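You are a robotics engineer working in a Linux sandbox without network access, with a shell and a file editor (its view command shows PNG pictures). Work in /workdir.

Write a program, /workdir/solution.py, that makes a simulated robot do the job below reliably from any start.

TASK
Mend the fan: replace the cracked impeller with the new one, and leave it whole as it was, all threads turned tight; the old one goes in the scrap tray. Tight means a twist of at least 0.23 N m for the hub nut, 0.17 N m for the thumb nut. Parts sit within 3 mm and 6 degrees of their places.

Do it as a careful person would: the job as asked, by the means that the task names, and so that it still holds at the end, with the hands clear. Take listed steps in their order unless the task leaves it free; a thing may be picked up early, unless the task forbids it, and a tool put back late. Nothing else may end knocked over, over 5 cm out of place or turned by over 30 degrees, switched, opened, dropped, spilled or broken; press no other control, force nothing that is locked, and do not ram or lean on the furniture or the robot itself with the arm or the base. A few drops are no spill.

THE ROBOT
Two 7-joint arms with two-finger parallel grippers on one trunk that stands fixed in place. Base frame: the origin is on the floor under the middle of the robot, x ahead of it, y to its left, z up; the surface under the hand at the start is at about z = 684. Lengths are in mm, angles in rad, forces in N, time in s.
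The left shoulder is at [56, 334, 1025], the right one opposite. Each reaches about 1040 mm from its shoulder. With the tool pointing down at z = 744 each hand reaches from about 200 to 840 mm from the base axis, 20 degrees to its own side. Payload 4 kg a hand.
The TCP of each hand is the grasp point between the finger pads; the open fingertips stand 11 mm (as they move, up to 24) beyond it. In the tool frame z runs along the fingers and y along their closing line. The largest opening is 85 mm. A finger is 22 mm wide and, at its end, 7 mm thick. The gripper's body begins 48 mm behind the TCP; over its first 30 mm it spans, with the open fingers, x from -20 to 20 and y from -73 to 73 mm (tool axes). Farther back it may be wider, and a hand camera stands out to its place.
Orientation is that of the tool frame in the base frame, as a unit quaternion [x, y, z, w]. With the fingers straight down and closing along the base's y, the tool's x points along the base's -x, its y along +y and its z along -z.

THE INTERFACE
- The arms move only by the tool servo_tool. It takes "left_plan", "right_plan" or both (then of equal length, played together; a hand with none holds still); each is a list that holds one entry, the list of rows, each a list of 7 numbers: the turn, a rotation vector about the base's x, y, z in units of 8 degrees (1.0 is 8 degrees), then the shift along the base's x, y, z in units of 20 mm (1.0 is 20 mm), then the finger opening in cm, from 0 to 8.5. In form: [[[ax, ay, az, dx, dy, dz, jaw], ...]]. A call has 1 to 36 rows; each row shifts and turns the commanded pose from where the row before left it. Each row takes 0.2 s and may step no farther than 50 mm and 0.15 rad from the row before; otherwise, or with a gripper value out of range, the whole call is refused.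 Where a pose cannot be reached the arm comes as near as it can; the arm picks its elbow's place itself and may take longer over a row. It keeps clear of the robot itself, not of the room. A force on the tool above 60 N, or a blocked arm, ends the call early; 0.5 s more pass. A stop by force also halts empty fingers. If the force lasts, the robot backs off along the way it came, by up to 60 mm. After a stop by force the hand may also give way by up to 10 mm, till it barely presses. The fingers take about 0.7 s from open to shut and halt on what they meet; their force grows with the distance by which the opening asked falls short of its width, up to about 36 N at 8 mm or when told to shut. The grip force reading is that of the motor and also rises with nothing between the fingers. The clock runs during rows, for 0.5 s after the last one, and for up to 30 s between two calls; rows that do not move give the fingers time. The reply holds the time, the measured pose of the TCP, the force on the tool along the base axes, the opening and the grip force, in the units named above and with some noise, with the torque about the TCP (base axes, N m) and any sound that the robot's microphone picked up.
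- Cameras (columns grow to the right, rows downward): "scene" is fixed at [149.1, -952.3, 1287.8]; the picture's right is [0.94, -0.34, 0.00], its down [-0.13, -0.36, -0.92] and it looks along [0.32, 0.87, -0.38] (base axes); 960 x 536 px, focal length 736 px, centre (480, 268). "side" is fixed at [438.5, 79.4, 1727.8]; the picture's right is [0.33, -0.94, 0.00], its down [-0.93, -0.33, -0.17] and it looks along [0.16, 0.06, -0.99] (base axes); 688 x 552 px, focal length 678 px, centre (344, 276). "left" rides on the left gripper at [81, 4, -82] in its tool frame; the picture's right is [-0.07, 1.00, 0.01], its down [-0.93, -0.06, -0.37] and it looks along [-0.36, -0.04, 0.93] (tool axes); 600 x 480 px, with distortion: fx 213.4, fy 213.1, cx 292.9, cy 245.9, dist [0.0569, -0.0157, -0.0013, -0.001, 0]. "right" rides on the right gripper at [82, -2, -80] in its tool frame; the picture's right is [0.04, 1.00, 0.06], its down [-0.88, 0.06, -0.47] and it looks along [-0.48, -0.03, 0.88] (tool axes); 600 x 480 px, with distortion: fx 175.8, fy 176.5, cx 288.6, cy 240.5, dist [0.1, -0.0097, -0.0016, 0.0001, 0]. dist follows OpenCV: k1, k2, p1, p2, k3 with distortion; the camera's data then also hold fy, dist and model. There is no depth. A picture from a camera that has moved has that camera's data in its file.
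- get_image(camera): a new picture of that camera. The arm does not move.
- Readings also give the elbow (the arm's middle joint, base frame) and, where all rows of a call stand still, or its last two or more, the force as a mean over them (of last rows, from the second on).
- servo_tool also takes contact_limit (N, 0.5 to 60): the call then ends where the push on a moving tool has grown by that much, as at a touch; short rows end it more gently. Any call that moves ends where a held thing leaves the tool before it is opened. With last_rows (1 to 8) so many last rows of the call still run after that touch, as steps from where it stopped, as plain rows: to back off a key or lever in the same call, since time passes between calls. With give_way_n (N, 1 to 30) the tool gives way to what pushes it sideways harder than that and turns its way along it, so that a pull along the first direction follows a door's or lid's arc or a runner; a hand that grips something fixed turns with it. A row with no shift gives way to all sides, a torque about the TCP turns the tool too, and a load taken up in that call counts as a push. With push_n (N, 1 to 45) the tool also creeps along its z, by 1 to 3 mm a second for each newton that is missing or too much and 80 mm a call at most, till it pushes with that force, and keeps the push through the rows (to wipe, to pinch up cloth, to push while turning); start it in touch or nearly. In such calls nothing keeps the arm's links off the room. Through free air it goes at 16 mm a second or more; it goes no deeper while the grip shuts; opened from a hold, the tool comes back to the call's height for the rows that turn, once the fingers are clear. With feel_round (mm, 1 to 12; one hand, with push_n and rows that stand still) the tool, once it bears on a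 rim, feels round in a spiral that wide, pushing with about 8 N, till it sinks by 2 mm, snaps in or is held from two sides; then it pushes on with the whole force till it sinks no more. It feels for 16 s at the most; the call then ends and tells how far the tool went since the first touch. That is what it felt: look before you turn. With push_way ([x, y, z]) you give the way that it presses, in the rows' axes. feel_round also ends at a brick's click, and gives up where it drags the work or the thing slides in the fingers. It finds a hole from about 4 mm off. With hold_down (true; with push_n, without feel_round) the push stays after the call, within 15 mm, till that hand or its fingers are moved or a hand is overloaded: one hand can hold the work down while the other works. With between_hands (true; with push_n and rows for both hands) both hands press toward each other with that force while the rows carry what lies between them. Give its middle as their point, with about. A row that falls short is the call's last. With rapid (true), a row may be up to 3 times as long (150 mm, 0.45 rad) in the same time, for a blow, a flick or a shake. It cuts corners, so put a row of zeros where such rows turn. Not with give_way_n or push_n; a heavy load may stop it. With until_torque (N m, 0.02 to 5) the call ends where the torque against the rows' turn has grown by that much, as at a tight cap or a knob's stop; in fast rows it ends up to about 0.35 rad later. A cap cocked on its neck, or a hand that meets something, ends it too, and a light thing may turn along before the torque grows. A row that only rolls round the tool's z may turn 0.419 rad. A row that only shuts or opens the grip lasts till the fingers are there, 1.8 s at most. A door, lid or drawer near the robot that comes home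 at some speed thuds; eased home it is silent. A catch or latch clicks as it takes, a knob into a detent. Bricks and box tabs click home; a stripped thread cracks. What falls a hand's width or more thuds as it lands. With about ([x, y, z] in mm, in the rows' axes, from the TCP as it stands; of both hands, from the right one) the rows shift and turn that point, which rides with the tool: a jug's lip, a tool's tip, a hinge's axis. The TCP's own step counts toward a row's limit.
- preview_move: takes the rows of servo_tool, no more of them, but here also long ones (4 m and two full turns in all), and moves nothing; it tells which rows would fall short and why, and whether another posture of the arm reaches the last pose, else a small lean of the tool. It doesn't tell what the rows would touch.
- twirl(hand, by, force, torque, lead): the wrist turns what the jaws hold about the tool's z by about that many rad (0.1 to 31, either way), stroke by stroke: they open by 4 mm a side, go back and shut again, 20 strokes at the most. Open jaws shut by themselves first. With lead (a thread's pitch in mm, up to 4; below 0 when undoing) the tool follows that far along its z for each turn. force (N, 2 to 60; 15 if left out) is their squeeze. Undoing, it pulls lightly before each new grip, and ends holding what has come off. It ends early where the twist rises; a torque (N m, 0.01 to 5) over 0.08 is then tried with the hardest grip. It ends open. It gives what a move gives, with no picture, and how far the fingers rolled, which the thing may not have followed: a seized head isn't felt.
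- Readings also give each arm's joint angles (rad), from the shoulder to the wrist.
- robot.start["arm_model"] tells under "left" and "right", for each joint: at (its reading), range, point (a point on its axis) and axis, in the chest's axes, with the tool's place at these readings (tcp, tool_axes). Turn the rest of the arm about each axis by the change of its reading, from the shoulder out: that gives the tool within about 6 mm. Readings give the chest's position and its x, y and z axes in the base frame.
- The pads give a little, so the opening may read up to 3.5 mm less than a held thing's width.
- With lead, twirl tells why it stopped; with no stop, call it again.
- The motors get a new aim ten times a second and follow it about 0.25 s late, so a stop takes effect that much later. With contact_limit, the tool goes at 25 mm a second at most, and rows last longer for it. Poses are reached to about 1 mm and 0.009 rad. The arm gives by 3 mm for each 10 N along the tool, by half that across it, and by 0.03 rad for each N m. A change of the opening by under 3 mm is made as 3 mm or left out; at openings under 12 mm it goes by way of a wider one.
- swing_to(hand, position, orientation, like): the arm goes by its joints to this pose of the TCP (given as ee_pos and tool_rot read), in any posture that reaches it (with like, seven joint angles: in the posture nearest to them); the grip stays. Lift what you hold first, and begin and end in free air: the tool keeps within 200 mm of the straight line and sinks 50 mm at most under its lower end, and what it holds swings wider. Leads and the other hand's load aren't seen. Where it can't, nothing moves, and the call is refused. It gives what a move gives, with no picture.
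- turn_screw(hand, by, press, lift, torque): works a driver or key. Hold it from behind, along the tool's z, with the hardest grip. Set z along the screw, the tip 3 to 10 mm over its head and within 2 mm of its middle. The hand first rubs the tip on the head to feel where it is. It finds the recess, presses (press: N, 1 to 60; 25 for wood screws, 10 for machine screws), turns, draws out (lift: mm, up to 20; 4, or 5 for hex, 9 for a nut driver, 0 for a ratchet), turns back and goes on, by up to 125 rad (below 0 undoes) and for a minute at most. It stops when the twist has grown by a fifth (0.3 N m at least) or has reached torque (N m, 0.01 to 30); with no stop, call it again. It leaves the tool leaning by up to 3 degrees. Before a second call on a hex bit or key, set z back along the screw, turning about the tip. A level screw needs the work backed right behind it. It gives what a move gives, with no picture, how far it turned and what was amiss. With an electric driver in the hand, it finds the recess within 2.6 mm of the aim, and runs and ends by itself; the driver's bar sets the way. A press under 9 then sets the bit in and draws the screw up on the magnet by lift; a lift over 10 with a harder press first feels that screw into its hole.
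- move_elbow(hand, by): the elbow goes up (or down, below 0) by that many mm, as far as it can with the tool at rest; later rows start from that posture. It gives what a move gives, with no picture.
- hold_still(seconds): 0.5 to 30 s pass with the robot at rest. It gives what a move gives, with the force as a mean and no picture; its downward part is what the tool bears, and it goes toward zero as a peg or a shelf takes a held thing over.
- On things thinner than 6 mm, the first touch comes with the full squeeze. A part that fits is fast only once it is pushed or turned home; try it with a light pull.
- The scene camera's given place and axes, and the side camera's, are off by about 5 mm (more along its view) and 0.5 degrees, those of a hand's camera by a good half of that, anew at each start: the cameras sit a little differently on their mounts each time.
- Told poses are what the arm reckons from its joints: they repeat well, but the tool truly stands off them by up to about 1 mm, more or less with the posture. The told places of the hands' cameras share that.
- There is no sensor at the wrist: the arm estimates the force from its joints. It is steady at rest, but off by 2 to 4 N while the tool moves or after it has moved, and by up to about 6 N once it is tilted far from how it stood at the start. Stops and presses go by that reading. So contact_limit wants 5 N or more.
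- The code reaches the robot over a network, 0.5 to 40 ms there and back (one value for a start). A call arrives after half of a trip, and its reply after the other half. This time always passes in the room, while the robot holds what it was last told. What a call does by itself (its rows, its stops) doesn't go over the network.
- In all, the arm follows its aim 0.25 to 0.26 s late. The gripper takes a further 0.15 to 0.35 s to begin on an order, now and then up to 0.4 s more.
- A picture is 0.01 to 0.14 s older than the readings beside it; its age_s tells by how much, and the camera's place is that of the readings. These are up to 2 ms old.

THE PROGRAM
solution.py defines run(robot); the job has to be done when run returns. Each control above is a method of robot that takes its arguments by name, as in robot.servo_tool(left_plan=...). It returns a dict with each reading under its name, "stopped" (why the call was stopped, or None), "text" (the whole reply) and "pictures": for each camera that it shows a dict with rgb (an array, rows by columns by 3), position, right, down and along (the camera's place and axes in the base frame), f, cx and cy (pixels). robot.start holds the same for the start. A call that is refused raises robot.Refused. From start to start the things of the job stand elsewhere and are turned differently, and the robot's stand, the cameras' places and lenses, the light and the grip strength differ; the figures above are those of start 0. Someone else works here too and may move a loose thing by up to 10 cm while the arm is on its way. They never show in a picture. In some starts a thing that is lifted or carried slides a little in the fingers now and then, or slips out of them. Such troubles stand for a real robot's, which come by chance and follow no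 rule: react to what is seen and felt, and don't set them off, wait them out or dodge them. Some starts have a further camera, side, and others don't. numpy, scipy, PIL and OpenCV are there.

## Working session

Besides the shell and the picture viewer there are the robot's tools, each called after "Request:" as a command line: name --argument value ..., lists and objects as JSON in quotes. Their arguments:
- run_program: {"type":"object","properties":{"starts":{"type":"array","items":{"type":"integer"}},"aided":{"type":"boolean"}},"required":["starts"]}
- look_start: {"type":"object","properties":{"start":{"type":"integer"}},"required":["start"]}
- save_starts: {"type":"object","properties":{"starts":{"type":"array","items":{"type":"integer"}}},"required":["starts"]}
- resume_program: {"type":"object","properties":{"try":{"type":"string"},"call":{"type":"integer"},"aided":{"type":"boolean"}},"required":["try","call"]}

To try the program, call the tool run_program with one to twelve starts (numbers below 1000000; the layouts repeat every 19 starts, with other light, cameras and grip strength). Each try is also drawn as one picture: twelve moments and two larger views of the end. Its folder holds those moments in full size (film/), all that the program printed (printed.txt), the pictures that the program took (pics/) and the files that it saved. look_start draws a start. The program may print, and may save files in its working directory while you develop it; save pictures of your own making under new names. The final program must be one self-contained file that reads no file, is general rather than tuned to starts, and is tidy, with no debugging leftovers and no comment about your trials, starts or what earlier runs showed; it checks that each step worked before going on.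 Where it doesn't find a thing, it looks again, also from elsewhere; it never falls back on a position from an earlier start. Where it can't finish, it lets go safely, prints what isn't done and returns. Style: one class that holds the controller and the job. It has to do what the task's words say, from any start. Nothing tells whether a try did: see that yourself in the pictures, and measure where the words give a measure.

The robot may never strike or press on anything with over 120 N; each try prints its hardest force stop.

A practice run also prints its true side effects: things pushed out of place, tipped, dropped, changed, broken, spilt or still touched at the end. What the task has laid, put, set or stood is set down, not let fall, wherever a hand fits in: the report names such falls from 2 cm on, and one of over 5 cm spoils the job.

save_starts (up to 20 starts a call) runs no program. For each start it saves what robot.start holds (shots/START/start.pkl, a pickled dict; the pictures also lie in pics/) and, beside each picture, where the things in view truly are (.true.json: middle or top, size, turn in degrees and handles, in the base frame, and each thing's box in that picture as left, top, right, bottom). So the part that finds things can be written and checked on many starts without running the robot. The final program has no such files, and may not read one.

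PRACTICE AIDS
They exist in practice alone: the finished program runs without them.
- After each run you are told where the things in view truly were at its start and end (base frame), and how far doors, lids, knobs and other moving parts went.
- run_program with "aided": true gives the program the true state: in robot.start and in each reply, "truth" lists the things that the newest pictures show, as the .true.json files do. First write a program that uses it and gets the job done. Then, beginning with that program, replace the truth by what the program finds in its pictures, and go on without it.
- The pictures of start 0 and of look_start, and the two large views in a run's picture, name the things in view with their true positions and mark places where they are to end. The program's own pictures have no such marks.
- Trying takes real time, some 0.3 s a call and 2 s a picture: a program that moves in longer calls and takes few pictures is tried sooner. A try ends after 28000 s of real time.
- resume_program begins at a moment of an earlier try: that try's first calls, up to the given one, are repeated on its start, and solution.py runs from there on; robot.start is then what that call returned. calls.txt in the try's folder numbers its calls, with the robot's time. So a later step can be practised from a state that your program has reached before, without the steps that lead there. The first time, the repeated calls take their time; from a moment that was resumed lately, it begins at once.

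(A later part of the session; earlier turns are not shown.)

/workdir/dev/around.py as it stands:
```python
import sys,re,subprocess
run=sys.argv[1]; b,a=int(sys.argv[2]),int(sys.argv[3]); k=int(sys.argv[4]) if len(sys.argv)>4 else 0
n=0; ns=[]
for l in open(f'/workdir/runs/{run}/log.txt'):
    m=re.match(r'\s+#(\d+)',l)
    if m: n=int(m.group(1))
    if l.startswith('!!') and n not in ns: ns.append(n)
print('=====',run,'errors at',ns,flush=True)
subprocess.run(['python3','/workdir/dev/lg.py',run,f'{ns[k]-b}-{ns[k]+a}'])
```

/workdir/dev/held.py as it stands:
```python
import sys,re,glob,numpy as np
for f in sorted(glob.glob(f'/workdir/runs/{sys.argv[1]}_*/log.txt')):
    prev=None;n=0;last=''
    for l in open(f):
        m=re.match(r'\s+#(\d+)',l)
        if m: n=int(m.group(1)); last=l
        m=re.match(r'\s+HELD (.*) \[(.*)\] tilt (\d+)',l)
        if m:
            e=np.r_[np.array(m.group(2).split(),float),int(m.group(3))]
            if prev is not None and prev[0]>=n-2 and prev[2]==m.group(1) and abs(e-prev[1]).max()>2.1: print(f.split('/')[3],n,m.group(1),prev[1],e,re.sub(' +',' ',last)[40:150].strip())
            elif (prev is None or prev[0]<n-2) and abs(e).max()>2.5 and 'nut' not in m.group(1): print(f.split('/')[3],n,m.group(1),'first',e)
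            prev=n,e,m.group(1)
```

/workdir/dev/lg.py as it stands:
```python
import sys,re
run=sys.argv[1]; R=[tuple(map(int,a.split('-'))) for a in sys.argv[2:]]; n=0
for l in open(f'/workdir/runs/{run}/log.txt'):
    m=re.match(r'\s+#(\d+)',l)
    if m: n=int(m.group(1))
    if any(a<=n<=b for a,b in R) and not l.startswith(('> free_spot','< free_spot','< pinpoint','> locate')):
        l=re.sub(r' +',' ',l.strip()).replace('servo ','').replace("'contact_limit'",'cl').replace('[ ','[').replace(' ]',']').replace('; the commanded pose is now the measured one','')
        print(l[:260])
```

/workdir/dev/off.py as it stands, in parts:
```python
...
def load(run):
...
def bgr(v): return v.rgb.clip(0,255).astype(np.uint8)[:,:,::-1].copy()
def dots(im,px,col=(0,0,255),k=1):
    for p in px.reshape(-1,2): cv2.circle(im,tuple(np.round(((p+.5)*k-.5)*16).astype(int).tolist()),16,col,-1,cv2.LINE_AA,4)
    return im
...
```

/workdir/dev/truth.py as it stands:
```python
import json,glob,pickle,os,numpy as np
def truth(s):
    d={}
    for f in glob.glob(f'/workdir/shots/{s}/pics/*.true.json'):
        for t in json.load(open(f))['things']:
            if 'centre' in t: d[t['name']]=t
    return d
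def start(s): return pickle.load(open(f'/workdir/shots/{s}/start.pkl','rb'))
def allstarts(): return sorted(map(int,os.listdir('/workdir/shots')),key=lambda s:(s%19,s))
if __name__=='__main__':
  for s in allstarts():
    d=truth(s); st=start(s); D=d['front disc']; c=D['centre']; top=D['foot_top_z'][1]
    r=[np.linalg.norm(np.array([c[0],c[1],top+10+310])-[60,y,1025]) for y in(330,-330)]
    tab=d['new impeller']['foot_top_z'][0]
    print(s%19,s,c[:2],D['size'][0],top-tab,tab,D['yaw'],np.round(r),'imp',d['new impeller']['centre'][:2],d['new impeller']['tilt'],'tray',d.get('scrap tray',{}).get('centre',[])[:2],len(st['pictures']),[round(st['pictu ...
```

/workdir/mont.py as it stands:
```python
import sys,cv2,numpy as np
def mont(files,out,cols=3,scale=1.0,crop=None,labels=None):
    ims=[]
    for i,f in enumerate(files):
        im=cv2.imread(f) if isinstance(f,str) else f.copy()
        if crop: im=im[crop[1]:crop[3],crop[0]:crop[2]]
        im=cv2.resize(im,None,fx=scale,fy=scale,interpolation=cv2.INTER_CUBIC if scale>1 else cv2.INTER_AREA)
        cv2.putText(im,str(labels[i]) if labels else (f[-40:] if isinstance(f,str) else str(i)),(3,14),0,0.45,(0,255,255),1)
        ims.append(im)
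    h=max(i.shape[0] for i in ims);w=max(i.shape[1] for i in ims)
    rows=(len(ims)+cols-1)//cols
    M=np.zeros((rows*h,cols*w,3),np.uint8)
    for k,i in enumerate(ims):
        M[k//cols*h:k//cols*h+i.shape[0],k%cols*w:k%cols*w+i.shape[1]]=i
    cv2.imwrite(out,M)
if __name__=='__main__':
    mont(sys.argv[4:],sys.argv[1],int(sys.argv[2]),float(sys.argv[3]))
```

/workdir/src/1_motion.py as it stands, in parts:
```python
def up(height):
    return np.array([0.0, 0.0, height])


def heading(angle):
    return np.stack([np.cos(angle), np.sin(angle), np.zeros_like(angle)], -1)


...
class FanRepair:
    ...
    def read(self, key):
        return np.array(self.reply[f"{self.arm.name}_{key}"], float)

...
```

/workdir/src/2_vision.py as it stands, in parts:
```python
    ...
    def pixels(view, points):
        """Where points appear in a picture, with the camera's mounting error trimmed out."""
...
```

```bash
cd /workdir && python3 dev/around.py 021_start54 12 8 | cut -c1-330; echo -----; python3 dev/around.py 021_start26 22 32 | cut -c1-330
```

```text
===== 021_start54 errors at [250, 265, 280, 295]
#238 506s l [615.9 289.9 717.9] yaw 176.4 F [-1.7 -0.2 0.5] Mz 0.21 w 32.3 0.3 j7 -0.052
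#239 507s l [615.4 290.2 738.1] yaw 176.4 F [-1.3 0.5 0.] Mz 0.1 w 32.3 0.0 j7 -0.051
> scrap [cracked impeller] #239
> pinpoint [scrap tray,[458.7 -136.3 690.2]] #239
#240 508s l [615.4 290.5 803.1] yaw 176.4 F [-1.3 0.1 -0.1] Mz 0.23 w 32.3 0.1 j7 -0.047
#241 511s l [414.8 -96.8 851.7] yaw 130.8 F [-0.4 -0.3 0.6] Mz 0.04 w 32.3 0.0 j7 -0.159
#242 513s l [414.8 -97.1 851.] yaw 130.7 F [-1.7 -1.5 1.4] Mz 0.17 w 84.7 0.1 j7 -0.157
#243 PIC
CMP scrap tray [454.7 -136.3 690.2] err [-0.3 0.7 0.2] yaw 0.0 -73.0 tilt 0
> pick [cracked impeller] #243
#244 515s l [614.6 34.3 802.2] yaw 152.6 F [-2.1 -0.6 1.7] Mz 0.16 w 38.7 0.1 j7 -0.082
#245 516s l [614.6 34.3 779.4] yaw 152.6 F [-2.1 0.5 -0.6] Mz 0.04 w 38.7 0.0 j7 -0.087
#246 516s l [614.6 34.2 779.5] yaw 152.6 F [-2. 0.5 -0.3] Mz 0.04 w 38.7 0.0 j7 -0.087
#247 517s l [615.1 36. 779.7] yaw 152.1 F [-1.3 0.2 0.3] Mz 0.11 w 38.7 0.1 j7 -0.075
#248 519s l [615.1 36. 767.6] yaw 152.1 F [-0.8 -0.2 0.8] Mz 0.22 w 38.7 0.0 j7 -0.077 {cl: 6.0}
#249 521s l [615.1 36. 767.8] yaw 152.1 F [-0.6 -0.1 1.2] Mz 0.22 w 27.3 95.9 j7 -0.077
#250 522s l [614.8 36.1 768.] yaw 152.0 F [-1.7 -0.1 0.4] Mz 0.05 w 27.3 95.9 j7 -0.077 {cl: 12} TOUCH
HELD cracked impeller [0. -0. -0.3] tilt 0
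> wring [6.000] #250
!! wring Refused('row 2 steps farther than a row can; nothing moved')
!! pick Refused('row 2 steps farther than a row can; nothing moved')
!! scrap Refused('row 2 steps farther than a row can; nothing moved')
> recover [] #251
#252 523s l [614.8 36.1 768.] yaw 152.0 F [-7.1 2.9 9.4] Mz 0.03 w 27.3 95.3 j7 -0.077
HELD cracked impeller [0. -0. -0.3] tilt 0
#253 524s l [614.9 36. 768.1] yaw 152.1 F [-1. -0.4 0.4] Mz 0.04 w 34.1 0.0 j7 -0.077
#254 525s l [615.6 35.8 787.1] yaw 152.1 F [-1.7 -0.2 0.] Mz -0.05 w 34.1 0.1 j7 -0.073
#255 526s l [615.5 35.8 787.5] yaw 152.1 F [-1.2 0.1 0.4] Mz 0.05 w 34.1 0.1 j7 -0.077
> scrap [cracked impeller] #255
> pinpoint [scrap tray,[454.7 -136.3 690.2]] #255
#256 527s l [615.3 35.7 803.5] yaw 152.1 F [-0.6 0.4 1.] Mz 0.02 w 34.1 0.1 j7 -0.073
#257 529s l [411.6 -94.7 853.] yaw 130.5 F [-1.2 1.1 0.6] Mz 0.08 w 34.1 0.0 j7 -0.152
#258 530s l [411.5 -94.7 852.1] yaw 130.2 F [-2. 0.2 1.] Mz 0.1 w 85.1 0.0 j7 -0.15
-----
===== 021_start26 errors at [507, 523]
#485 1036s r [558.8 -129.2 802.9] yaw -150.5 F [0.9 1. -0.7] Mz -0.24 w 26.8 0.0 j7 0.133
#486 1037s r [558.1 -130.6 802.7] yaw -157.9 F [-1.3 -0.7 -2.7] Mz -0.12 w 26.8 0.0 j7 0.033
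#487 1038s r [558.2 -130. 803.3] yaw -158.0 F [-3.5 -3.2 0.3] Mz -0.07 w 26.8 0.1 j7 0.03
#488 1051s r twirl [559.2 -129.4 804.3] yaw -161.5 F [1. 0.4 -2.6] Mz -0.13 w 31.5 0.1 j7 -0.019 {'by': 6.0, 'force': 20, 'torque': 0.27, 'lead': 1.1} fingers rolled: 0.035|strokes: 2|stopped: the twist at the wrist rose to the torque asked for
#489 1052s r [558.5 -129.7 803.8] yaw -161.6 F [1. 0.6 0.4] Mz -0.13 w 27.5 0.0 j7 -0.019
#490 1052s r [559. -129.6 803.7] yaw -158.4 F [0.6 2.1 0.9] Mz -0.24 w 27.5 0.4 j7 0.028
> feel_height [[558.5 -129.7 788.4],9] #490
#491 1053s r [558.8 -129.6 847.] yaw -158.4 F [0.4 0.8 -2.6] Mz -0.28 w 27.5 0.0 j7 0.023
#492 1054s r [558.3 -129.8 846.3] yaw -158.4 F [0.6 0.9 -2.2] Mz -0.23 w 27.5 0.0 j7 0.023
#493 1055s r [558.8 -129.6 819.9] yaw -158.4 F [-0.4 1.8 -1.1] Mz -0.04 w 27.5 0.1 j7 0.023
#494 1056s r [558.8 -129.6 820.1] yaw -158.4 F [-0.5 1.8 -1.3] Mz -0.04 w 0.0 50.0 j7 0.023
#495 1058s r [559. -129.6 812.7] yaw -158.4 F [-0.3 1.2 1.] Mz -0.1 w 0.0 50.0 j7 0.023 {cl: 6.0} TOUCH
#496 1059s r [559. -129.3 824.1] yaw -158.4 F [0.5 1.1 -1.9] Mz -0.26 w 0.0 49.5 j7 0.021
< feel_height 788.737
> screw_on [thumb nut] #496
> start_thread [thumb nut] #496
> pick [thumb nut] #496
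> pinpoint [thumb nut,[560.6 111.3 703.1]] #496
#497 1059s r [559.2 -129.3 847.7] yaw -158.4 F [-0.2 0.8 -3.2] Mz -0.17 w 0.0 50.0 j7 0.021
#498 1061s r [504.3 59.7 847.8] yaw -138.9 F [-0.1 0.2 -2.7] Mz -0.07 w 0.0 50.1 j7 -0.03
#499 1062s r [504.8 59.3 772.4] yaw -138.8 F [-0.9 1.5 -0.3] Mz -0.2 w 0.0 50.1 j7 -0.03
#500 1064s r [504.5 59.1 773.1] yaw -138.8 F [0.6 1.6 -1.3] Mz -0.25 w 84.8 0.1 j7 -0.03
#501 PIC
vote brass [562.1 111.3 703.1] 0.98
CMP thumb nut [561.7 111.8 703.1] err [-0.3 -0.2 -0.9] yaw 163.2 28.0 tilt 0
#502 1065s r [504.5 59.1 847.6] yaw -138.7 F [-0.1 1.6 -2.1] Mz -0.13 w 32.0 0.1 j7 -0.028
#503 1066s r [561.4 112. 846.9] yaw -138.8 F [-0.5 0.7 -0.7] Mz -0.09 w 32.0 0.0 j7 -0.019
#504 1068s r [561.6 112. 746.5] yaw -138.8 F [0.6 1.2 -0.1] Mz -0.1 w 32.0 0.0 j7 -0.024
#505 1069s r [561.4 111.9 746.5] yaw -138.8 F [0.5 0.8 -0.5] Mz -0.09 w 32.0 0.1 j7 -0.024
#506 1071s r [561.7 112.2 731.5] yaw -138.8 F [-0.1 1.1 -0.2] Mz -0.12 w 32.0 0.0 j7 -0.024 {cl: 6.0}
#507 1072s r [561.8 112. 732.5] yaw -138.8 F [-0.5 0.7 -1.] Mz -0.11 w 0.0 48.7 j7 -0.024
!! pick RuntimeError('the fingers missed the thumb nut')
!! start_thread RuntimeError('the fingers missed the thumb nut')
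!! screw_on RuntimeError('the fingers missed the thumb nut')
> recover [] #507
#508 1073s r [561.7 112. 732.4] yaw -138.8 F [-0.5 0.8 -1.] Mz -0.11 w 0.0 47.8 j7 -0.024
#509 1074s r [561.7 112.1 732.4] yaw -138.8 F [-0.5 0.7 -0.9] Mz -0.1 w 6.0 0.2 j7 -0.024
#510 1075s r [561.6 111.9 757.6] yaw -138.8 F [-0.5 1.4 -3.] Mz -0.1 w 6.0 0.0 j7 -0.023
#511 1076s r [561.7 111.9 757.2] yaw -138.8 F [-0.3 1.4 -2.9] Mz -0.1 w 6.0 0.1 j7 -0.023
> screw_on [thumb nut] #511
> start_thread [thumb nut] #511
> pick [thumb nut] #511
> pinpoint [thumb nut,[561.7 111.8 703.1]] #511
#512 1077s r [561.4 112.2 847.3] yaw -138.7 F [0. 0.4 -2.3] Mz -0.13 w 6.0 0.1 j7 -0.021
#513 1079s r [505.5 59.9 847.1] yaw -138.7 F [1.1 1.1 -1.9] Mz 0.03 w 6.0 0.0 j7 -0.031
#514 1080s r [506.7 60.1 772.7] yaw -138.7 F [-0.2 -0.4 -1.2] Mz -0.13 w 6.0 0.0 j7 -0.037
#515 1082s r [505.9 60.1 771.4] yaw -138.7 F [0.8 0.8 -1.8] Mz -0.07 w 85.2 0.0 j7 -0.031
#516 PIC
vote brass [570.7 95.3 703.1] 0.04
CMP thumb nut [561.7 111.8 703.1] err [10.7 62.8 -0.9] yaw 163.2 29.0 tilt 0
#517 1083s r [506. 59.8 846.9] yaw -138.7 F [0. 1.7 -1.6] Mz -0.15 w 85.2 0.0 j7 -0.028
#518 1084s r [506.3 59.8 927.5] yaw -138.7 F [-0.2 1.2 -2.2] Mz -0.09 w 85.2 0.0 j7 -0.024
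#519 1085s r [506.4 59.9 927.1] yaw -138.7 F [-0.3 1. -1.4] Mz -0.1 w 85.2 0.0 j7 -0.024
#520 PIC
vote brass [549.7 48.8 703.1] 0.99
> pinpoint [thumb nut,[549.7 48.8 703.1]] #520
#521 1086s r [491. 0.7 846.8] yaw -142.1 F [-0.2 1.7 -0.6] Mz -0.28 w 85.2 0.1 j7 -0.005
#522 1087s r [493.8 -1.1 780.6] yaw -142.7 F [-4.1 -3.4 15.3] Mz -0.4 w 86.5 4.2 j7 -0.031
#523 1088s r [491.5 1.6 777.2] yaw -142.3 F [-1.3 1.4 1.7] Mz -0.09 w 85.5 0.1 j7 -0.04 stopped in row 1 (right hand): the force on the tool passed its limit at 60 N (the readings are from after the stop)
!! pinpoint RuntimeError('the right arm was stopped: stopped in row 1 (right hand): the force on the tool passed its limit at 60 N (the readings are from after the stop)')
!! locate RuntimeError('the right arm was stopped: stopped in row 1 (right hand): the force on the tool passed its limit at 60 N (the readings are from after the stop)')
!! pick RuntimeError('the right arm was stopped: stopped in row 1 (right hand): the force on the tool passed its limit at 60 N (the readings are from after the stop)')
!! start_thread RuntimeError('the right arm was stopped: stopped in row 1 (right hand): the force on the tool passed its limit at 60 N (the readings are from after the stop)')
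!! screw_on RuntimeError('the right arm was stopped: stopped in row 1 (right hand): the force on the tool passed its limit at 60 N (the readings are from after the stop)')
> recover [] #523
#524 1088s r [491.2 2. 778.6] yaw -142.3 F [-1.5 0.8 2.3] Mz -0.21 w 85.5 1.2 j7 -0.014
#525 1089s r [491.3 2. 778.6] yaw -142.3 F [-1.5 0.8 2.4] Mz -0.23 w 85.5 0.8 j7 -0.014
#526 1090s r [491. 1.4 801.6] yaw -142.3 F [0.3 0.9 -2.8] Mz -0.16 w 85.2 0.0 j7 -0.01
#527 1092s r [491.9 1.4 802.4] yaw -142.3 F [0. 0.7 -2.6] Mz -0.11 w 85.2 0.0 j7 -0.012
> screw_on [thumb nut] #527
> start_thread [thumb nut] #527
> pick [thumb nut] #527
> pinpoint [thumb nut,[561.7 111.8 703.1]] #527
#528 1093s r [491.6 0.8 848.5] yaw -142.3 F [0.5 0.9 -2.6] Mz -0.18 w 85.2 0.0 j7 -0.01
#529 1094s r [505.8 59. 847.8] yaw -138.4 F [-0.2 0.3 -1.5] Mz -0.07 w 85.2 0.0 j7 -0.019
#530 1095s r [506.5 58.6 773.4] yaw -138.5 F [-0.2 1.2 -1.] Mz -0.09 w 85.2 0.1 j7 -0.023
#531 1096s r [506.2 58.5 773.7] yaw -138.5 F [-0.1 1.3 -1.3] Mz -0.11 w 85.2 0.0 j7 -0.023
#532 PIC
vote brass [566.2 92.3 703.1] 0.04
CMP thumb nut [561.7 111.8 703.1] err [10.7 62.8 -0.9] yaw 163.2 29.0 tilt 0
#533 1097s r [505.6 57.8 848.3] yaw -138.5 F [0.1 0.9 -2.] Mz -0.16 w 85.2 0.1 j7 -0.021
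#534 1098s r [506.5 58.7 929.] yaw -138.5 F [-0.1 1.2 -1.9] Mz -0.11 w 85.2 0.1 j7 -0.017
#535 1099s r [506.4 58.6 929.1] yaw -138.5 F [0.1 1.7 -1.7] Mz -0.08 w 85.2 0.1 j7 -0.017
#536 PIC
vote brass [549.7 48.8 703.1] 0.99
> pinpoint [thumb nut,[549.7 48.8 703.1]] #536
#537 1100s r [490.4 -0.8 848.1] yaw -141.9 F [-0.8 1.4 -1.] Mz -0.08 w 85.2 0.2 j7 -0.017
#538 1101s r [493. -1.9 781.1] yaw -142.6 F [-2.2 -2.4 13.] Mz -0.32 w 86.5 3.9 j7 -0.04
#539 1102s r [492.8 -1.8 780.4] yaw -142.4 F [-1.8 -1.8 13.] Mz -0.33 w 86.5 4.0 j7 -0.044
```

```bash
cd /workdir && python3 dev/around.py 021_start66 45 6 | cut -c1-230; echo -----; python3 dev/around.py 021_start70 45 4 | cut -c1-230
```

```text
===== 021_start66 errors at [557]
#512 1125s r [677.7 -64.9 941.2] yaw -156.9 F [-1.5 1.8 -0.6] Mz -0.06 w 30.0 0.0 j7 -0.204
#513 1126s r [677.8 -65. 941.4] yaw -157.0 F [-1.4 2.2 -0.5] Mz -0.1 w 30.0 0.1 j7 -0.204
#514 1126s r [677.8 -65.6 912.6] yaw -157.0 F [-1.7 3. -0.1] Mz 0.18 w 30.0 0.0 j7 -0.232
#515 1128s r [677.8 -65.5 912.8] yaw -157.0 F [-1.5 2.7 -0.2] Mz 0.17 w 0.0 51.5 j7 -0.232
#516 1130s r [677.8 -65.4 904.2] yaw -157.0 F [-1.3 2.5 2.7] Mz 0.09 w 0.0 52.0 j7 -0.239 {cl: 6.0} TOUCH
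#517 1130s r [677.4 -65.1 916.1] yaw -157.0 F [-1. 3.3 0.2] Mz 0.12 w 0.0 51.5 j7 -0.229
< feel_height 880.237
> put_on [front disc] #517
> take_off [front disc] #517
> pick [front disc] #517
> pinpoint [front disc,[476.4 -136.4 784.7]] #517
#518 1131s r [678.7 -65.4 941.4] yaw -157.0 F [-1.6 2.6 0.] Mz -0.01 w 0.0 51.7 j7 -0.199
#519 1133s r [433.4 -150.6 972.4] yaw -155.0 F [-0.3 2.1 0.5] Mz 0.08 w 0.0 51.4 j7 -0.469
#520 1135s r [433.5 -150.4 972.2] yaw -155.0 F [-0.2 2.1 0.4] Mz 0.02 w 85.2 0.1 j7 -0.469
#521 PIC
vote white [479.4 -146.9 784.7] 0.96
#522 1137s r [488.7 -265.4 936.3] yaw -172.5 F [-0.9 2.8 0.3] Mz 0.04 w 85.2 0.1 j7 -0.476
#523 1138s r [488.7 -266. 937.4] yaw -172.4 F [-0.9 2.3 -0.1] Mz 0.09 w 85.2 0.0 j7 -0.476
#524 PIC
#525 1140s r [384.1 -32.6 936.6] yaw -138.3 F [-1.4 2.1 0.6] Mz 0.05 w 85.2 0.1 j7 -0.552
#526 1141s r [384.3 -33.3 936.7] yaw -138.4 F [-1. 2.3 0.3] Mz 0.11 w 85.2 0.0 j7 -0.55
#527 PIC
CMP front disc [478.7 -147. 784.7] err [0.7 -0. 0.7] yaw -76.6 -80.0 tilt 0
#528 1142s r [478.6 -147.6 916.3] yaw -156.5 F [-2. 2.1 0.8] Mz 0.09 w 40.8 0.0 j7 -0.511
#529 1143s r [478.6 -147.3 906.8] yaw -156.5 F [-1.3 3.1 2.] Mz -0.05 w 40.8 0.0 j7 -0.518
#530 1144s r [478.4 -147.5 906.7] yaw -156.5 F [-1.2 3.1 2.] Mz -0.05 w 40.8 0.0 j7 -0.518
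#531 1145s r [478.6 -147.2 906.6] yaw -156.5 F [-0.7 2.4 0.7] Mz 0.0 w 40.8 0.0 j7 -0.522
#532 1148s r [478.8 -147.1 884.4] yaw -156.5 F [-1.2 2.6 1.1] Mz 0.2 w 40.8 0.1 j7 -0.543 {cl: 6.0}
#533 1149s r [478.9 -147. 884.8] yaw -156.5 F [-0.7 2.4 1.1] Mz 0.18 w 28.8 67.9 j7 -0.543
#534 1151s r [478.7 -146.4 897.5] yaw -156.5 F [-2.5 2. -1.3] Mz 0.02 w 28.8 68.0 j7 -0.527 {cl: 12}
HELD front disc [-0.6 -0.5 -0.4] tilt 0
> insert [3.227,845.926] #534
#535 1152s r [479.3 -147.2 991.1] yaw -156.5 F [-2. 2.7 0.1] Mz -0.05 w 28.8 67.9 j7 -0.435
HELD front disc [-0.2 0.3 -0.] tilt 0
#536 1153s r [479. -147.4 991.] yaw -175.1 F [-1.1 1.1 -0.7] Mz 0.13 w 28.8 67.4 j7 -0.627
HELD front disc [0.2 0.4 -0.9] tilt 0
#537 1156s r [672.3 -135.5 1016.3] yaw -175.1 F [-1.8 1.9 0.5] Mz -0.05 w 28.8 67.9 j7 -0.361
HELD front disc [-0.1 0.5 -1.2] tilt 0
#538 1157s r [672.1 -135.9 1016.3] yaw -175.1 F [-1.8 2.1 -0.1] Mz -0.06 w 28.8 68.2 j7 -0.361
HELD front disc [0.1 -0.1 -1.2] tilt 0
#539 1164s r [671.9 -136.2 961.2] yaw -175.1 F [-1.1 1.5 -1.] Mz -0.02 w 28.8 68.2 j7 -0.415 {cl: 6.0}
HELD front disc [-0.7 0.2 -1.1] tilt 0
#540 1164s r [671.9 -136.2 960.9] yaw -175.1 F [-0.9 1.4 -0.9] Mz -0.03 w 28.8 68.5 j7 -0.415
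HELD front disc [-0.7 0.2 -0.8] tilt 0
#541 1165s r [671.8 -136.5 960.7] yaw -175.1 F [-2. 1.7 -1.] Mz -0.03 w 28.8 67.7 j7 -0.422
HELD front disc [0.4 0.5 -1.6] tilt 1
#542 1167s r [672.3 -136.3 955.8] yaw -175.2 F [-1.8 2.9 0.9] Mz 0.05 w 28.8 67.0 j7 -0.424 {cl: 6.0} TOUCH
HELD front disc [-0.1 0.3 -1.7] tilt 0
#543 1168s r [672.4 -136.2 955.7] yaw -175.2 F [-1.9 2.9 0.8] Mz 0.05 w 28.8 68.1 j7 -0.424
HELD front disc [-0.2 0.2 -1.6] tilt 0
> jiggle [[672.1 -136.6 960.2],1.300] #543
#544 1174s r [672.6 -137.3 955.3] yaw -175.3 F [-0.8 2.1 0.9] Mz 0.12 w 28.8 67.7 j7 -0.422
HELD front disc [-0.4 0.3 -1.2] tilt 0
#545 1176s r [672.3 -136.8 955.2] yaw -175.3 F [-1. 2.5 1.2] Mz 0.11 w 28.8 68.0 j7 -0.424 {cl: 6.0} TOUCH
HELD front disc [-0.1 0.8 -1.1] tilt 0
#546 1176s r [672.3 -137. 955.2] yaw -175.3 F [-0.9 2.1 0.4] Mz 0.11 w 28.8 67.5 j7 -0.424
HELD front disc [-0.1 0. -1.1] tilt 0
> jiggle [[672.1 -136.6 960.2],1.700] #546
#547 1183s r [671.5 -136.5 955.2] yaw -175.3 F [-2.5 0.5 7.1] Mz 0.08 w 28.8 67.6 j7 -0.424
HELD front disc [-0.3 0.5 -0.1] tilt 0
#548 1185s r [671.1 -136.6 955.2] yaw -175.0 F [-0.6 2.8 1.3] Mz 0.01 w 28.8 67.3 j7 -0.417 {cl: 6.0} TOUCH
HELD front disc [0.1 0.6 -0.1] tilt 0
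#549 1185s r [671.3 -136.7 955.5] yaw -174.8 F [-1.1 2.5 2.1] Mz 0.0 w 28.8 67.6 j7 -0.415
HELD front disc [-1.1 0.7 -1.4] tilt 0
> jiggle [[672.1 -136.6 960.2],2.100] #549
#550 1192s r [672.2 -136.7 955.2] yaw -175.0 F [-2.3 3.6 2.] Mz 0.04 w 28.8 67.8 j7 -0.41
HELD front disc [-0. 0.7 -0.1] tilt 0
#551 1194s r [672.2 -136.6 955.2] yaw -175.0 F [-2.3 3.5 2.] Mz 0.05 w 28.8 67.3 j7 -0.41 {cl: 6.0} TOUCH
HELD front disc [-0. 0.6 -0.1] tilt 0
#552 1194s r [672.3 -136.6 955.3] yaw -175.0 F [-2.2 3.4 1.2] Mz 0.04 w 28.8 67.6 j7 -0.41
HELD front disc [-0.1 0.6 -1.2] tilt 0
> jiggle [[672.1 -136.6 960.2],2.500] #552
#553 1201s r [672. -136.2 955.2] yaw -175.0 F [0.2 3. 5.7] Mz 0.03 w 28.8 67.2 j7 -0.408
HELD front disc [-0.8 0.2 -0.1] tilt 0
#554 1202s r [671.8 -135.9 955.1] yaw -175.1 F [0.2 2.2 2.5] Mz 0.2 w 28.8 67.5 j7 -0.408 {cl: 6.0} TOUCH
HELD front disc [-0.6 -0.1 -0.] tilt 0
#555 1203s r [671.9 -135.9 955.1] yaw -175.1 F [-0.1 1.8 2.3] Mz 0.18 w 28.8 67.8 j7 -0.408
HELD front disc [-0.7 -0.1 -0.] tilt 0
> jiggle [[672.1 -136.6 960.2],2.500] #555
#556 1210s r [672.7 -137.6 955.1] yaw -175.1 F [-1.4 1.2 3.6] Mz -0.03 w 28.8 67.5 j7 -0.401
HELD front disc [-0.5 0.6 -1.] tilt 0
#557 1211s r [671.7 -137. 955.1] yaw -175.1 F [-1.1 2. 1.9] Mz 0.0 w 28.8 67.7 j7 -0.403 {cl: 6.0} TOUCH
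HELD front disc [-0.5 0. -0.] tilt 0
!! insert RuntimeError('the front disc did not go onto its seat')
!! put_on RuntimeError('the front disc did not go onto its seat')
> recover [] #557
#558 1212s r [671. -136.7 955.2] yaw -175.1 F [-1.1 2. 1.8] Mz -0.17 w 28.8 67.8 j7 -0.407
HELD front disc [-0.8 0.7 -0.1] tilt 0
#559 1213s r [671.4 -136.1 960.5] yaw -175.1 F [-1.1 3.2 -2.2] Mz 0.02 w 28.8 67.8 j7 -0.403 {cl: 12}
HELD front disc [-0.2 0.1 -0.4] tilt 0
> set_down [[480. -108. 784.7]] #559
#560 1214s r [671. -136.4 1015.6] yaw -175.1 F [-1.3 3.2 -0.3] Mz 0.07 w 28.8 67.6 j7 -0.358
HELD front disc [-0.8 0.4 -0.5] tilt 0
#561 1217s r [480.7 -107.5 990.3] yaw -175.1 F [-1.8 1.8 -0.8] Mz 0.15 w 28.8 67.8 j7 -0.665
HELD front disc [-0.5 0.5 -0.2] tilt 0
#562 1218s r [480.6 -107.7 990.8] yaw -152.2 F [-1.7 2.5 -0.5] Mz 0.2 w 28.8 67.2 j7 -0.304
HELD front disc [-0.5 -0.2 -0.7] tilt 0
#563 1226s r [480.4 -107.6 917.5] yaw -152.2 F [-0.7 3.7 -0.3] Mz 0.15 w 28.8 68.0 j7 -0.361 {cl: 6.0}
HELD front disc [-1.3 -0.3 -1.4] tilt 0
-----
===== 021_start70 errors at [551]
#506 1060s l [602.4 65.7 725.8] yaw 153.9 F [1.5 -1.1 2.4] Mz -0.12 w 28.1 0.0 j7 0.124
#507 1061s l [602. 65.8 725.6] yaw 153.9 F [1.7 -0.6 2.1] Mz -0.08 w 0.0 46.8 j7 0.124
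#508 1063s l [601.8 65.7 716.2] yaw 153.9 F [1.7 0.5 2.2] Mz -0.03 w 0.0 47.3 j7 0.124 {cl: 6.0} TOUCH
#509 1064s l [601.6 65.8 728.1] yaw 153.9 F [0.5 -0.7 3.] Mz -0.14 w 0.0 47.0 j7 0.12
< feel_height 692.237
> put_on [front disc] #509
> take_off [front disc] #509
> pick [front disc] #509
> pinpoint [front disc,[416.1 -0. 619.]] #509
#510 1065s l [602. 65.8 748.2] yaw 153.9 F [1.9 -0.8 2.1] Mz 0.01 w 0.0 47.5 j7 0.117
#511 1067s l [366.5 45.5 783.1] yaw 136.9 F [1.6 -2.6 2.4] Mz -0.04 w 0.0 47.5 j7 0.093
#512 1068s l [366.9 45.5 783.] yaw 137.2 F [0.2 -2.9 1.2] Mz -0.01 w 85.1 0.0 j7 0.091
#513 PIC
vote white [416.1 -1.5 619.] 0.95
#514 1070s l [290.6 -53.9 750.7] yaw 121.1 F [1.9 -0.3 1.] Mz 0.04 w 85.1 0.0 j7 0.061
#515 1071s l [291. -53.6 751.] yaw 121.2 F [2. -0.1 1.1] Mz 0.04 w 85.1 0.1 j7 0.063
#516 PIC
#517 1073s l [460.1 127.5 750.5] yaw 153.5 F [-0.1 -0.5 1.9] Mz 0.1 w 85.1 0.1 j7 0.147
#518 1074s l [460.3 128.4 750.5] yaw 153.5 F [0.5 0.4 1.3] Mz 0.08 w 85.1 0.1 j7 0.147
#519 PIC
CMP front disc [416.2 -0.9 619.] err [-0.8 0.1 -1.] yaw -105.9 -102.0 tilt 0
#520 1076s l [417.8 0.2 729.3] yaw 137.3 F [1.3 0.6 1.5] Mz -0.13 w 38.0 0.0 j7 0.089
#521 1077s l [417. -1.2 719.2] yaw 137.3 F [-0.8 0.1 1.8] Mz -0.01 w 38.0 0.1 j7 0.087
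#522 1078s l [416.9 -0.9 718.9] yaw 137.3 F [-0.7 -0.1 1.9] Mz 0.0 w 38.0 0.0 j7 0.087
#523 1079s l [417. -1. 719.] yaw 137.3 F [-0.8 0.1 1.9] Mz -0.03 w 38.0 0.1 j7 0.087
#524 1080s l [416.2 -1.4 718.9] yaw 136.9 F [-0.8 0.1 2.3] Mz -0.11 w 38.0 0.0 j7 0.093
#525 1082s l [416. -1.2 700.6] yaw 136.9 F [0.6 -1. 3.6] Mz 0.15 w 38.0 0.0 j7 0.094 {cl: 6.0}
#526 1084s l [416. -1.1 700.8] yaw 136.9 F [0.5 -1.1 3.5] Mz 0.18 w 26.8 60.5 j7 0.094
#527 1085s l [415.6 -0.7 712.9] yaw 136.9 F [2. -0.6 1.8] Mz -0.08 w 26.8 60.7 j7 0.093 {cl: 12}
HELD front disc [0.4 -1.3 -0.1] tilt 0
> insert [2.648,666.984] #527
#528 1086s l [415.5 -0.8 773.3] yaw 136.9 F [2.4 1.4 -0.1] Mz -0.06 w 26.8 60.8 j7 0.101
HELD front disc [0.5 -1.2 0.5] tilt 0
#529 1086s l [415.5 -1.1 773.6] yaw 151.6 F [0.7 0.3 1.7] Mz -0.09 w 26.8 61.1 j7 -0.094
HELD front disc [0.5 -0.9 0.2] tilt 0
#530 1089s l [600.6 0.8 804.5] yaw 151.5 F [0.2 0.1 1.6] Mz -0.04 w 26.8 61.1 j7 0.04
HELD front disc [1.4 -0.8 0.3] tilt 0
#531 1089s l [600.1 0.3 804.9] yaw 151.5 F [0.1 -0.3 2.] Mz -0.06 w 26.8 61.0 j7 0.04
HELD front disc [0.9 -0.3 -0.1] tilt 0
#532 1094s l [600.3 0.3 761.] yaw 151.5 F [0.8 -1.5 0.3] Mz -0.06 w 26.8 60.2 j7 0.044 {cl: 6.0}
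HELD front disc [0.7 -0.3 -0.2] tilt 0
#533 1095s l [600.3 0.3 761.3] yaw 151.5 F [1.2 -1.4 0.3] Mz -0.04 w 26.8 60.9 j7 0.044
HELD front disc [0.7 -0.3 0.5] tilt 0
#534 1096s l [600.3 -0.1 760.5] yaw 151.5 F [0.5 -1.5 0.] Mz -0.01 w 26.8 60.7 j7 0.045
HELD front disc [0.7 -0.9 0.3] tilt 0
#535 1097s l [601. -0. 761.1] yaw 152.0 F [1.3 0.1 0.] Mz -0.08 w 26.8 61.0 j7 0.038
HELD front disc [-0. -1. -0.3] tilt 0
#536 1099s l [601.6 -0.6 755.] yaw 152.0 F [1.7 -0.9 1.1] Mz -0.1 w 26.8 60.7 j7 0.037 {cl: 6.0} TOUCH
HELD front disc [0.4 -0.4 -0.2] tilt 0
#537 1100s l [601.5 -0.6 755.] yaw 152.0 F [2.1 -1. 0.6] Mz -0.09 w 26.8 61.0 j7 0.037
HELD front disc [0.5 -0.4 -0.2] tilt 0
> jiggle [[600.7 -0.1 759.9],1.300] #537
#538 1106s l [601. -1.6 754.7] yaw 151.8 F [2. 0.7 4.4] Mz 0.07 w 26.8 60.5 j7 0.037
HELD front disc [1. -0.4 1.1] tilt 0
#539 1108s l [601.1 -1.6 754.7] yaw 151.8 F [2.5 0.6 3.5] Mz -0.03 w 26.8 60.5 j7 0.035 {cl: 6.0} TOUCH
HELD front disc [0.9 -0.4 1.1] tilt 0
#540 1109s l [600.8 -1.4 754.7] yaw 151.8 F [2.4 0.3 2.1] Mz 0.0 w 26.8 59.9 j7 0.035
HELD front disc [1.2 -0.6 1.1] tilt 0
> jiggle [[600.7 -0.1 759.9],1.700] #540
#541 1115s l [600.6 0.1 754.6] yaw 151.6 F [1.9 0.6 4.9] Mz 0.12 w 26.8 60.1 j7 0.037
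HELD front disc [0.4 -0.1 1.2] tilt 0
#542 1117s l [600.7 -0.1 754.6] yaw 151.6 F [2.7 0.4 3.8] Mz 0.09 w 26.8 60.2 j7 0.037 {cl: 6.0} TOUCH
HELD front disc [0.3 -0.9 1.2] tilt 0
#543 1117s l [600.7 0.6 754.6] yaw 151.6 F [2.9 0.4 2.1] Mz 0.08 w 26.8 60.8 j7 0.037
HELD front disc [0.3 -0.6 1.2] tilt 0
> jiggle [[600.7 -0.1 759.9],2.100] #543
#544 1124s l [600.7 0.2 754.5] yaw 152.0 F [2. -0.5 4.1] Mz 0.0 w 26.8 60.5 j7 0.028
HELD front disc [0.3 -0.2 1.3] tilt 0
#545 1125s l [600.6 0.3 754.5] yaw 152.0 F [1.4 -1. 1.8] Mz 0.01 w 26.8 60.8 j7 0.028 {cl: 6.0} TOUCH
HELD front disc [0.4 -0.3 1.3] tilt 0
#546 1126s l [600.7 0.2 754.9] yaw 151.5 F [1.3 -0.4 1.9] Mz 0.05 w 26.8 60.3 j7 0.04
HELD front disc [0.3 -0.2 -0.1] tilt 0
> jiggle [[600.7 -0.1 759.9],2.500] #546
#547 1133s l [600.9 -0.9 754.2] yaw 151.5 F [-0.3 0.2 2.6] Mz -0.03 w 26.8 60.6 j7 0.037
HELD front disc [1.1 -1.1 1.6] tilt 0
#548 1134s l [600.6 -0.4 754.2] yaw 151.5 F [-0.2 -0.4 2.4] Mz -0.01 w 26.8 60.7 j7 0.038 {cl: 6.0} TOUCH
HELD front disc [0.4 -0.6 1.6] tilt 0
#549 1135s l [600.8 -0.1 754.] yaw 151.5 F [-0.2 -0.4 2.1] Mz 0.01 w 26.8 61.1 j7 0.038
HELD front disc [0.2 -0.9 1.8] tilt 0
> jiggle [[600.7 -0.1 759.9],2.500] #549
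#550 1142s l [600.5 0.6 754.1] yaw 151.9 F [0.5 -0.4 4.5] Mz -0.08 w 26.8 60.7 j7 0.03
HELD front disc [0.5 -0.6 1.7] tilt 0
#551 1143s l [600.7 0.1 754.1] yaw 151.9 F [-0.5 0.6 3.5] Mz -0.09 w 26.8 60.8 j7 0.03 {cl: 6.0} TOUCH
HELD front disc [0.3 -1.1 1.7] tilt 0
!! insert RuntimeError('the front disc did not go onto its seat')
!! put_on RuntimeError('the front disc did not go onto its seat')
> recover [] #551
#552 1144s l [600.6 0.2 754.1] yaw 151.9 F [-0.2 0.3 2.5] Mz -0.09 w 26.8 60.8 j7 0.03
HELD front disc [0.4 -0.2 1.7] tilt 0
#553 1144s l [600.2 0.3 759.8] yaw 151.9 F [0.5 0.7 1.5] Mz -0.08 w 26.8 60.8 j7 0.028 {cl: 12}
HELD front disc [0.8 -0.3 1.] tilt 0
> set_down [[420. 0. 619.]] #553
#554 1146s l [601. 0.1 805.2] yaw 151.9 F [-1. 0.7 0.3] Mz 0.04 w 26.8 61.4 j7 0.021
HELD front disc [1. -0.1 1.6] tilt 0
#555 1148s l [419.9 -0.6 778.9] yaw 151.9 F [-0.3 -0.6 2.] Mz -0.03 w 26.8 60.6 j7 -0.14
HELD front disc [0.1 -0.4 0.9] tilt 0
```

```bash
cd /workdir && for r in runs/021_*; do echo $r $(grep -c "^> jiggle" $r/log.txt) $(awk '/^> insert/{if(n)printf "%s:%d ",n,c; n=$3; c=0} /^> jiggle/{c++} END{printf "%s:%d",n,c}' $r/log.txt); done; python3 dev/held.py 021
```

```text
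runs/021_start26 3 [3.582,747.457]:3 [6.327,779.699]:0 [3.627,769.994]:0 [6.224,780.777]:0 [6.419,780.777]:0 [3.435,758.466]:0
runs/021_start29 1 [3.839,690.896]:0 [6.312,717.856]:1 [3.619,709.741]:0 [6.200,718.758]:0 [6.412,718.758]:0 [3.408,700.757]:0
runs/021_start38 0 [2.822,722.834]:0 [5.497,751.205]:0 [2.754,742.665]:0 [5.407,752.154]:0 [5.595,752.154]:0 [3.188,733.002]:0
runs/021_start42 0 :0
runs/021_start47 0 [3.371,833.483]:0 [6.150,869.382]:0 [3.353,858.577]:0 [6.043,870.583]:0 [6.248,870.583]:0 [3.302,845.288]:0
runs/021_start49 0 [2.217,851.149]:0 [5.344,885.423]:0 [2.644,875.107]:0 [5.242,886.569]:0 [5.455,886.569]:0 [2.644,862.600]:0
runs/021_start54 0 :0
runs/021_start61 0 :0
runs/021_start63 0 :0
runs/021_start66 7 [3.376,834.116]:2 [6.148,870.039]:0 [3.436,859.226]:0 [6.041,871.241]:0 [6.246,871.241]:0 [3.227,845.926]:5 [3.290,845.926]:0
runs/021_start70 7 [2.412,656.983]:0 [5.293,684.589]:0 [2.566,676.279]:1 [5.208,685.512]:0 [5.388,685.512]:0 [2.648,666.984]:5 [2.580,666.984]:1
runs/021_start74 2 [3.028,781.504]:0 [5.408,811.380]:1 [2.715,802.388]:0 [5.311,812.380]:0 [5.517,812.380]:0 [2.802,791.999]:1
021_start26 54 front disc first [-1.2 -1.5 -2.9  2. ]
021_start49 215 hub nut [ 1.4 -1.6  0.8  1. ] [-0.7  0.8 -0.7  1. ] yaw 132.4 F [ 1.5 -2.3 1.6] Mz 0.05 w 23.8 22.8 j7 -0.518
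021_start49 244 cracked impeller first [ 2.6 -0.3  0.4  0. ]
021_start54 167 thumb nut [-1.2 -0.1 -1.3  0. ] [ 1.  -1.  -0.7  1. ] aw 169.0 F [-0.5 -0.9 1.1] Mz 0.24 w 20.9 24.5 j7 -0.093
021_start70 160 thumb nut [ 1.2 -0.1 -1.6  0. ] [ 0.2 -0.6 -3.8  1. ] aw 164.3 F [ 0.7 -0.4 1.2] Mz -0.11 w 21.2 20.4 j7 -0.016
021_start70 380 guard [ 1.1 -0.9  0.3  0. ] [ 0.2 -0.3 -2.1  2. ] w 147.1 F [-0.6 0.1 1.7] Mz 0.03 w 23.2 61.2 j7 0.023 {'contact_limit': 6.0} TOUCH
```

```bash
cd /workdir && grep -h "CMP front disc" runs/0{16,21}_*/log.txt; cat dev/off.py
```

```text
  CMP front disc [396.2 -63.2 619.4] err [ 0.2 -1.2 -0.6] yaw -74.2 -73.0 tilt 0
  CMP front disc [ 350.4 -122.5  649. ] err [0.4 0.5 0. ] yaw -112.9 -112.0 tilt 0
  CMP front disc [ 333.1 -174.   850.7] err [-0.9 -0.  -0.3] yaw -80.3 -80.0 tilt 0
  CMP front disc [452.1 -68.2 783.9] err [-0.9 -0.2 -0.1] yaw -79.4 -79.0 tilt 0
  CMP front disc [ 380.1 -187.6  744.3] err [ 0.1 -0.6 -0.7] yaw -51.0 -49.0 tilt 0
  CMP front disc [429.9 -37.3 653.9] err [-0.1 -0.3 -0.1] yaw -108.4 -109.0 tilt 0
  CMP front disc [380.4 -68.8 703.1] err [-0.6  0.2 -0.9] yaw -69.2 -69.0 tilt 0
  CMP front disc [344.3 -95.3 653.8] err [ 0.3 -0.3 -0.2] yaw -68.1 -68.0 tilt 0
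  CMP front disc [468.1 119.3 683.8] err [ 0.1  0.3 -0.2] yaw -116.3 -117.0 tilt 0
  CMP front disc [ 475.6 -136.   784.1] err [-5.4 30.   0.1] yaw -76.1 -84.0 tilt 0
  CMP front disc [ 480.2 -165.8  784.1] err [-0.8  0.2  0.1] yaw -82.9 -84.0 tilt 0
  CMP front disc [379.4  52.2 804. ] err [-1.6  0.2  0. ] yaw -106.1 -106.0 tilt 0
  CMP front disc [ 478.7 -147.   784.7] err [ 0.7 -0.   0.7] yaw -76.6 -80.0 tilt 0
  CMP front disc [ 480.5 -107.6  784.7] err [ 0.5 -0.6  0.7] yaw -75.9 -75.0 tilt 0
  CMP front disc [416.2  -0.9 619. ] err [-0.8  0.1 -1. ] yaw -105.9 -102.0 tilt 0
  CMP front disc [419.4  -0.5 619. ] err [-0.6  0.5 -1. ] yaw -101.6 -101.0 tilt 0
  CMP front disc [385.6 102.  740.4] err [ 0.6 -0.   0.4] yaw -99.4 -100.0 tilt 0
"""offline access to recorded views"""
import sys,glob,pickle,time,os; sys.path.insert(0,'/workdir/dev'); sys.path.insert(0,'/workdir')
from truth import truth,start
from mont import mont
exec(''.join(open(f).read() for f in sorted(glob.glob('/workdir/src/*.py'))))
np.set_printoptions(suppress=True,precision=2,linewidth=200)
def load(run):
    J=FanRepair(Record(start=start(0))); f=open(f'/workdir/runs/{run}/views.pkl','rb'); D={}
    while True:
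        try: o=pickle.load(f)
        except Exception: break
        if isinstance(o,dict):
            fs=[x for x in sorted(glob.glob(f'/workdir/runs/{run}/pics/*.png')) if '/000_' not in x]
            for (n,d),x in zip(o.items(),fs): d['rgb']=cv2.imread(x)[:,:,::-1]; D[n]=d
        else:
            o[1]['rgb']=cv2.imdecode(np.frombuffer(o[1]['png'],np.uint8),1); D[o[0]]=o[1]
    V={}
    for n,d in D.items():
        h=d['hand']; J.arm=[a for a in J.arms if a.name==h][0]
        J.reply={h+'_width':d['jaw'],h+'_ee_pos':d['tcp'],h+'_tool_rot':Rotation.from_matrix(d['tool']).as_quat()}
        V[n]=J.new_view(dict(d['lens'],rgb=d['rgb'])); V[n].d=d; V[n].n=n; J.arm.trim=d['trim']
    J.table,J.wide,J.tall=d['table'],d['wide'],d['tall']
    return J,V
def bgr(v): return v.rgb.clip(0,255).astype(np.uint8)[:,:,::-1].copy()
def dots(im,px,col=(0,0,255),k=1):
    for p in px.reshape(-1,2): cv2.circle(im,tuple(np.round(((p+.5)*k-.5)*16).astype(int).tolist()),16,col,-1,cv2.LINE_AA,4)
    return im
def ortho(J,v,c,half,cell):
    u=J.pixels(v,grid(c,half,cell)).astype(np.float32)
    return cv2.remap(bgr(v),u[...,0],u[...,1],cv2.INTER_CUBIC)
```

```bash
cd /workdir && cat > /tmp/y1.py <<'E'
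exec(open('/workdir/dev/off.py').read())
ims=[]
for run,ns,pos,yaw in (('021_start66',(524,527),[478.7,-147,784.7],-80),('021_start70',(516,519),[416.2,-0.9,619],-102)):
    J,V=load(run)
    for n in ns:
        v=V[n]; im=cv2.resize(bgr(v),None,fx=1.6,fy=1.6,interpolation=cv2.INTER_CUBIC)
        for k in range(4):
            w=np.radians(yaw)+np.pi/4+k*np.pi/2
            for h in (4,10,16):
                for s in (-5.5,5.5):
                    p=np.array(pos)+up(h*J.tall)+(heading(w)*62.2+heading(w+np.pi/2)*s)*J.wide
                    dots(im,J.pixels(v,p),k=1.6)
        ims.append(im)
cv2.imwrite('/tmp/a.png',np.vstack([np.hstack(ims[:2]),np.hstack(ims[2:])]))
E
python3 /tmp/y1.py
```

```text
(no output)
```

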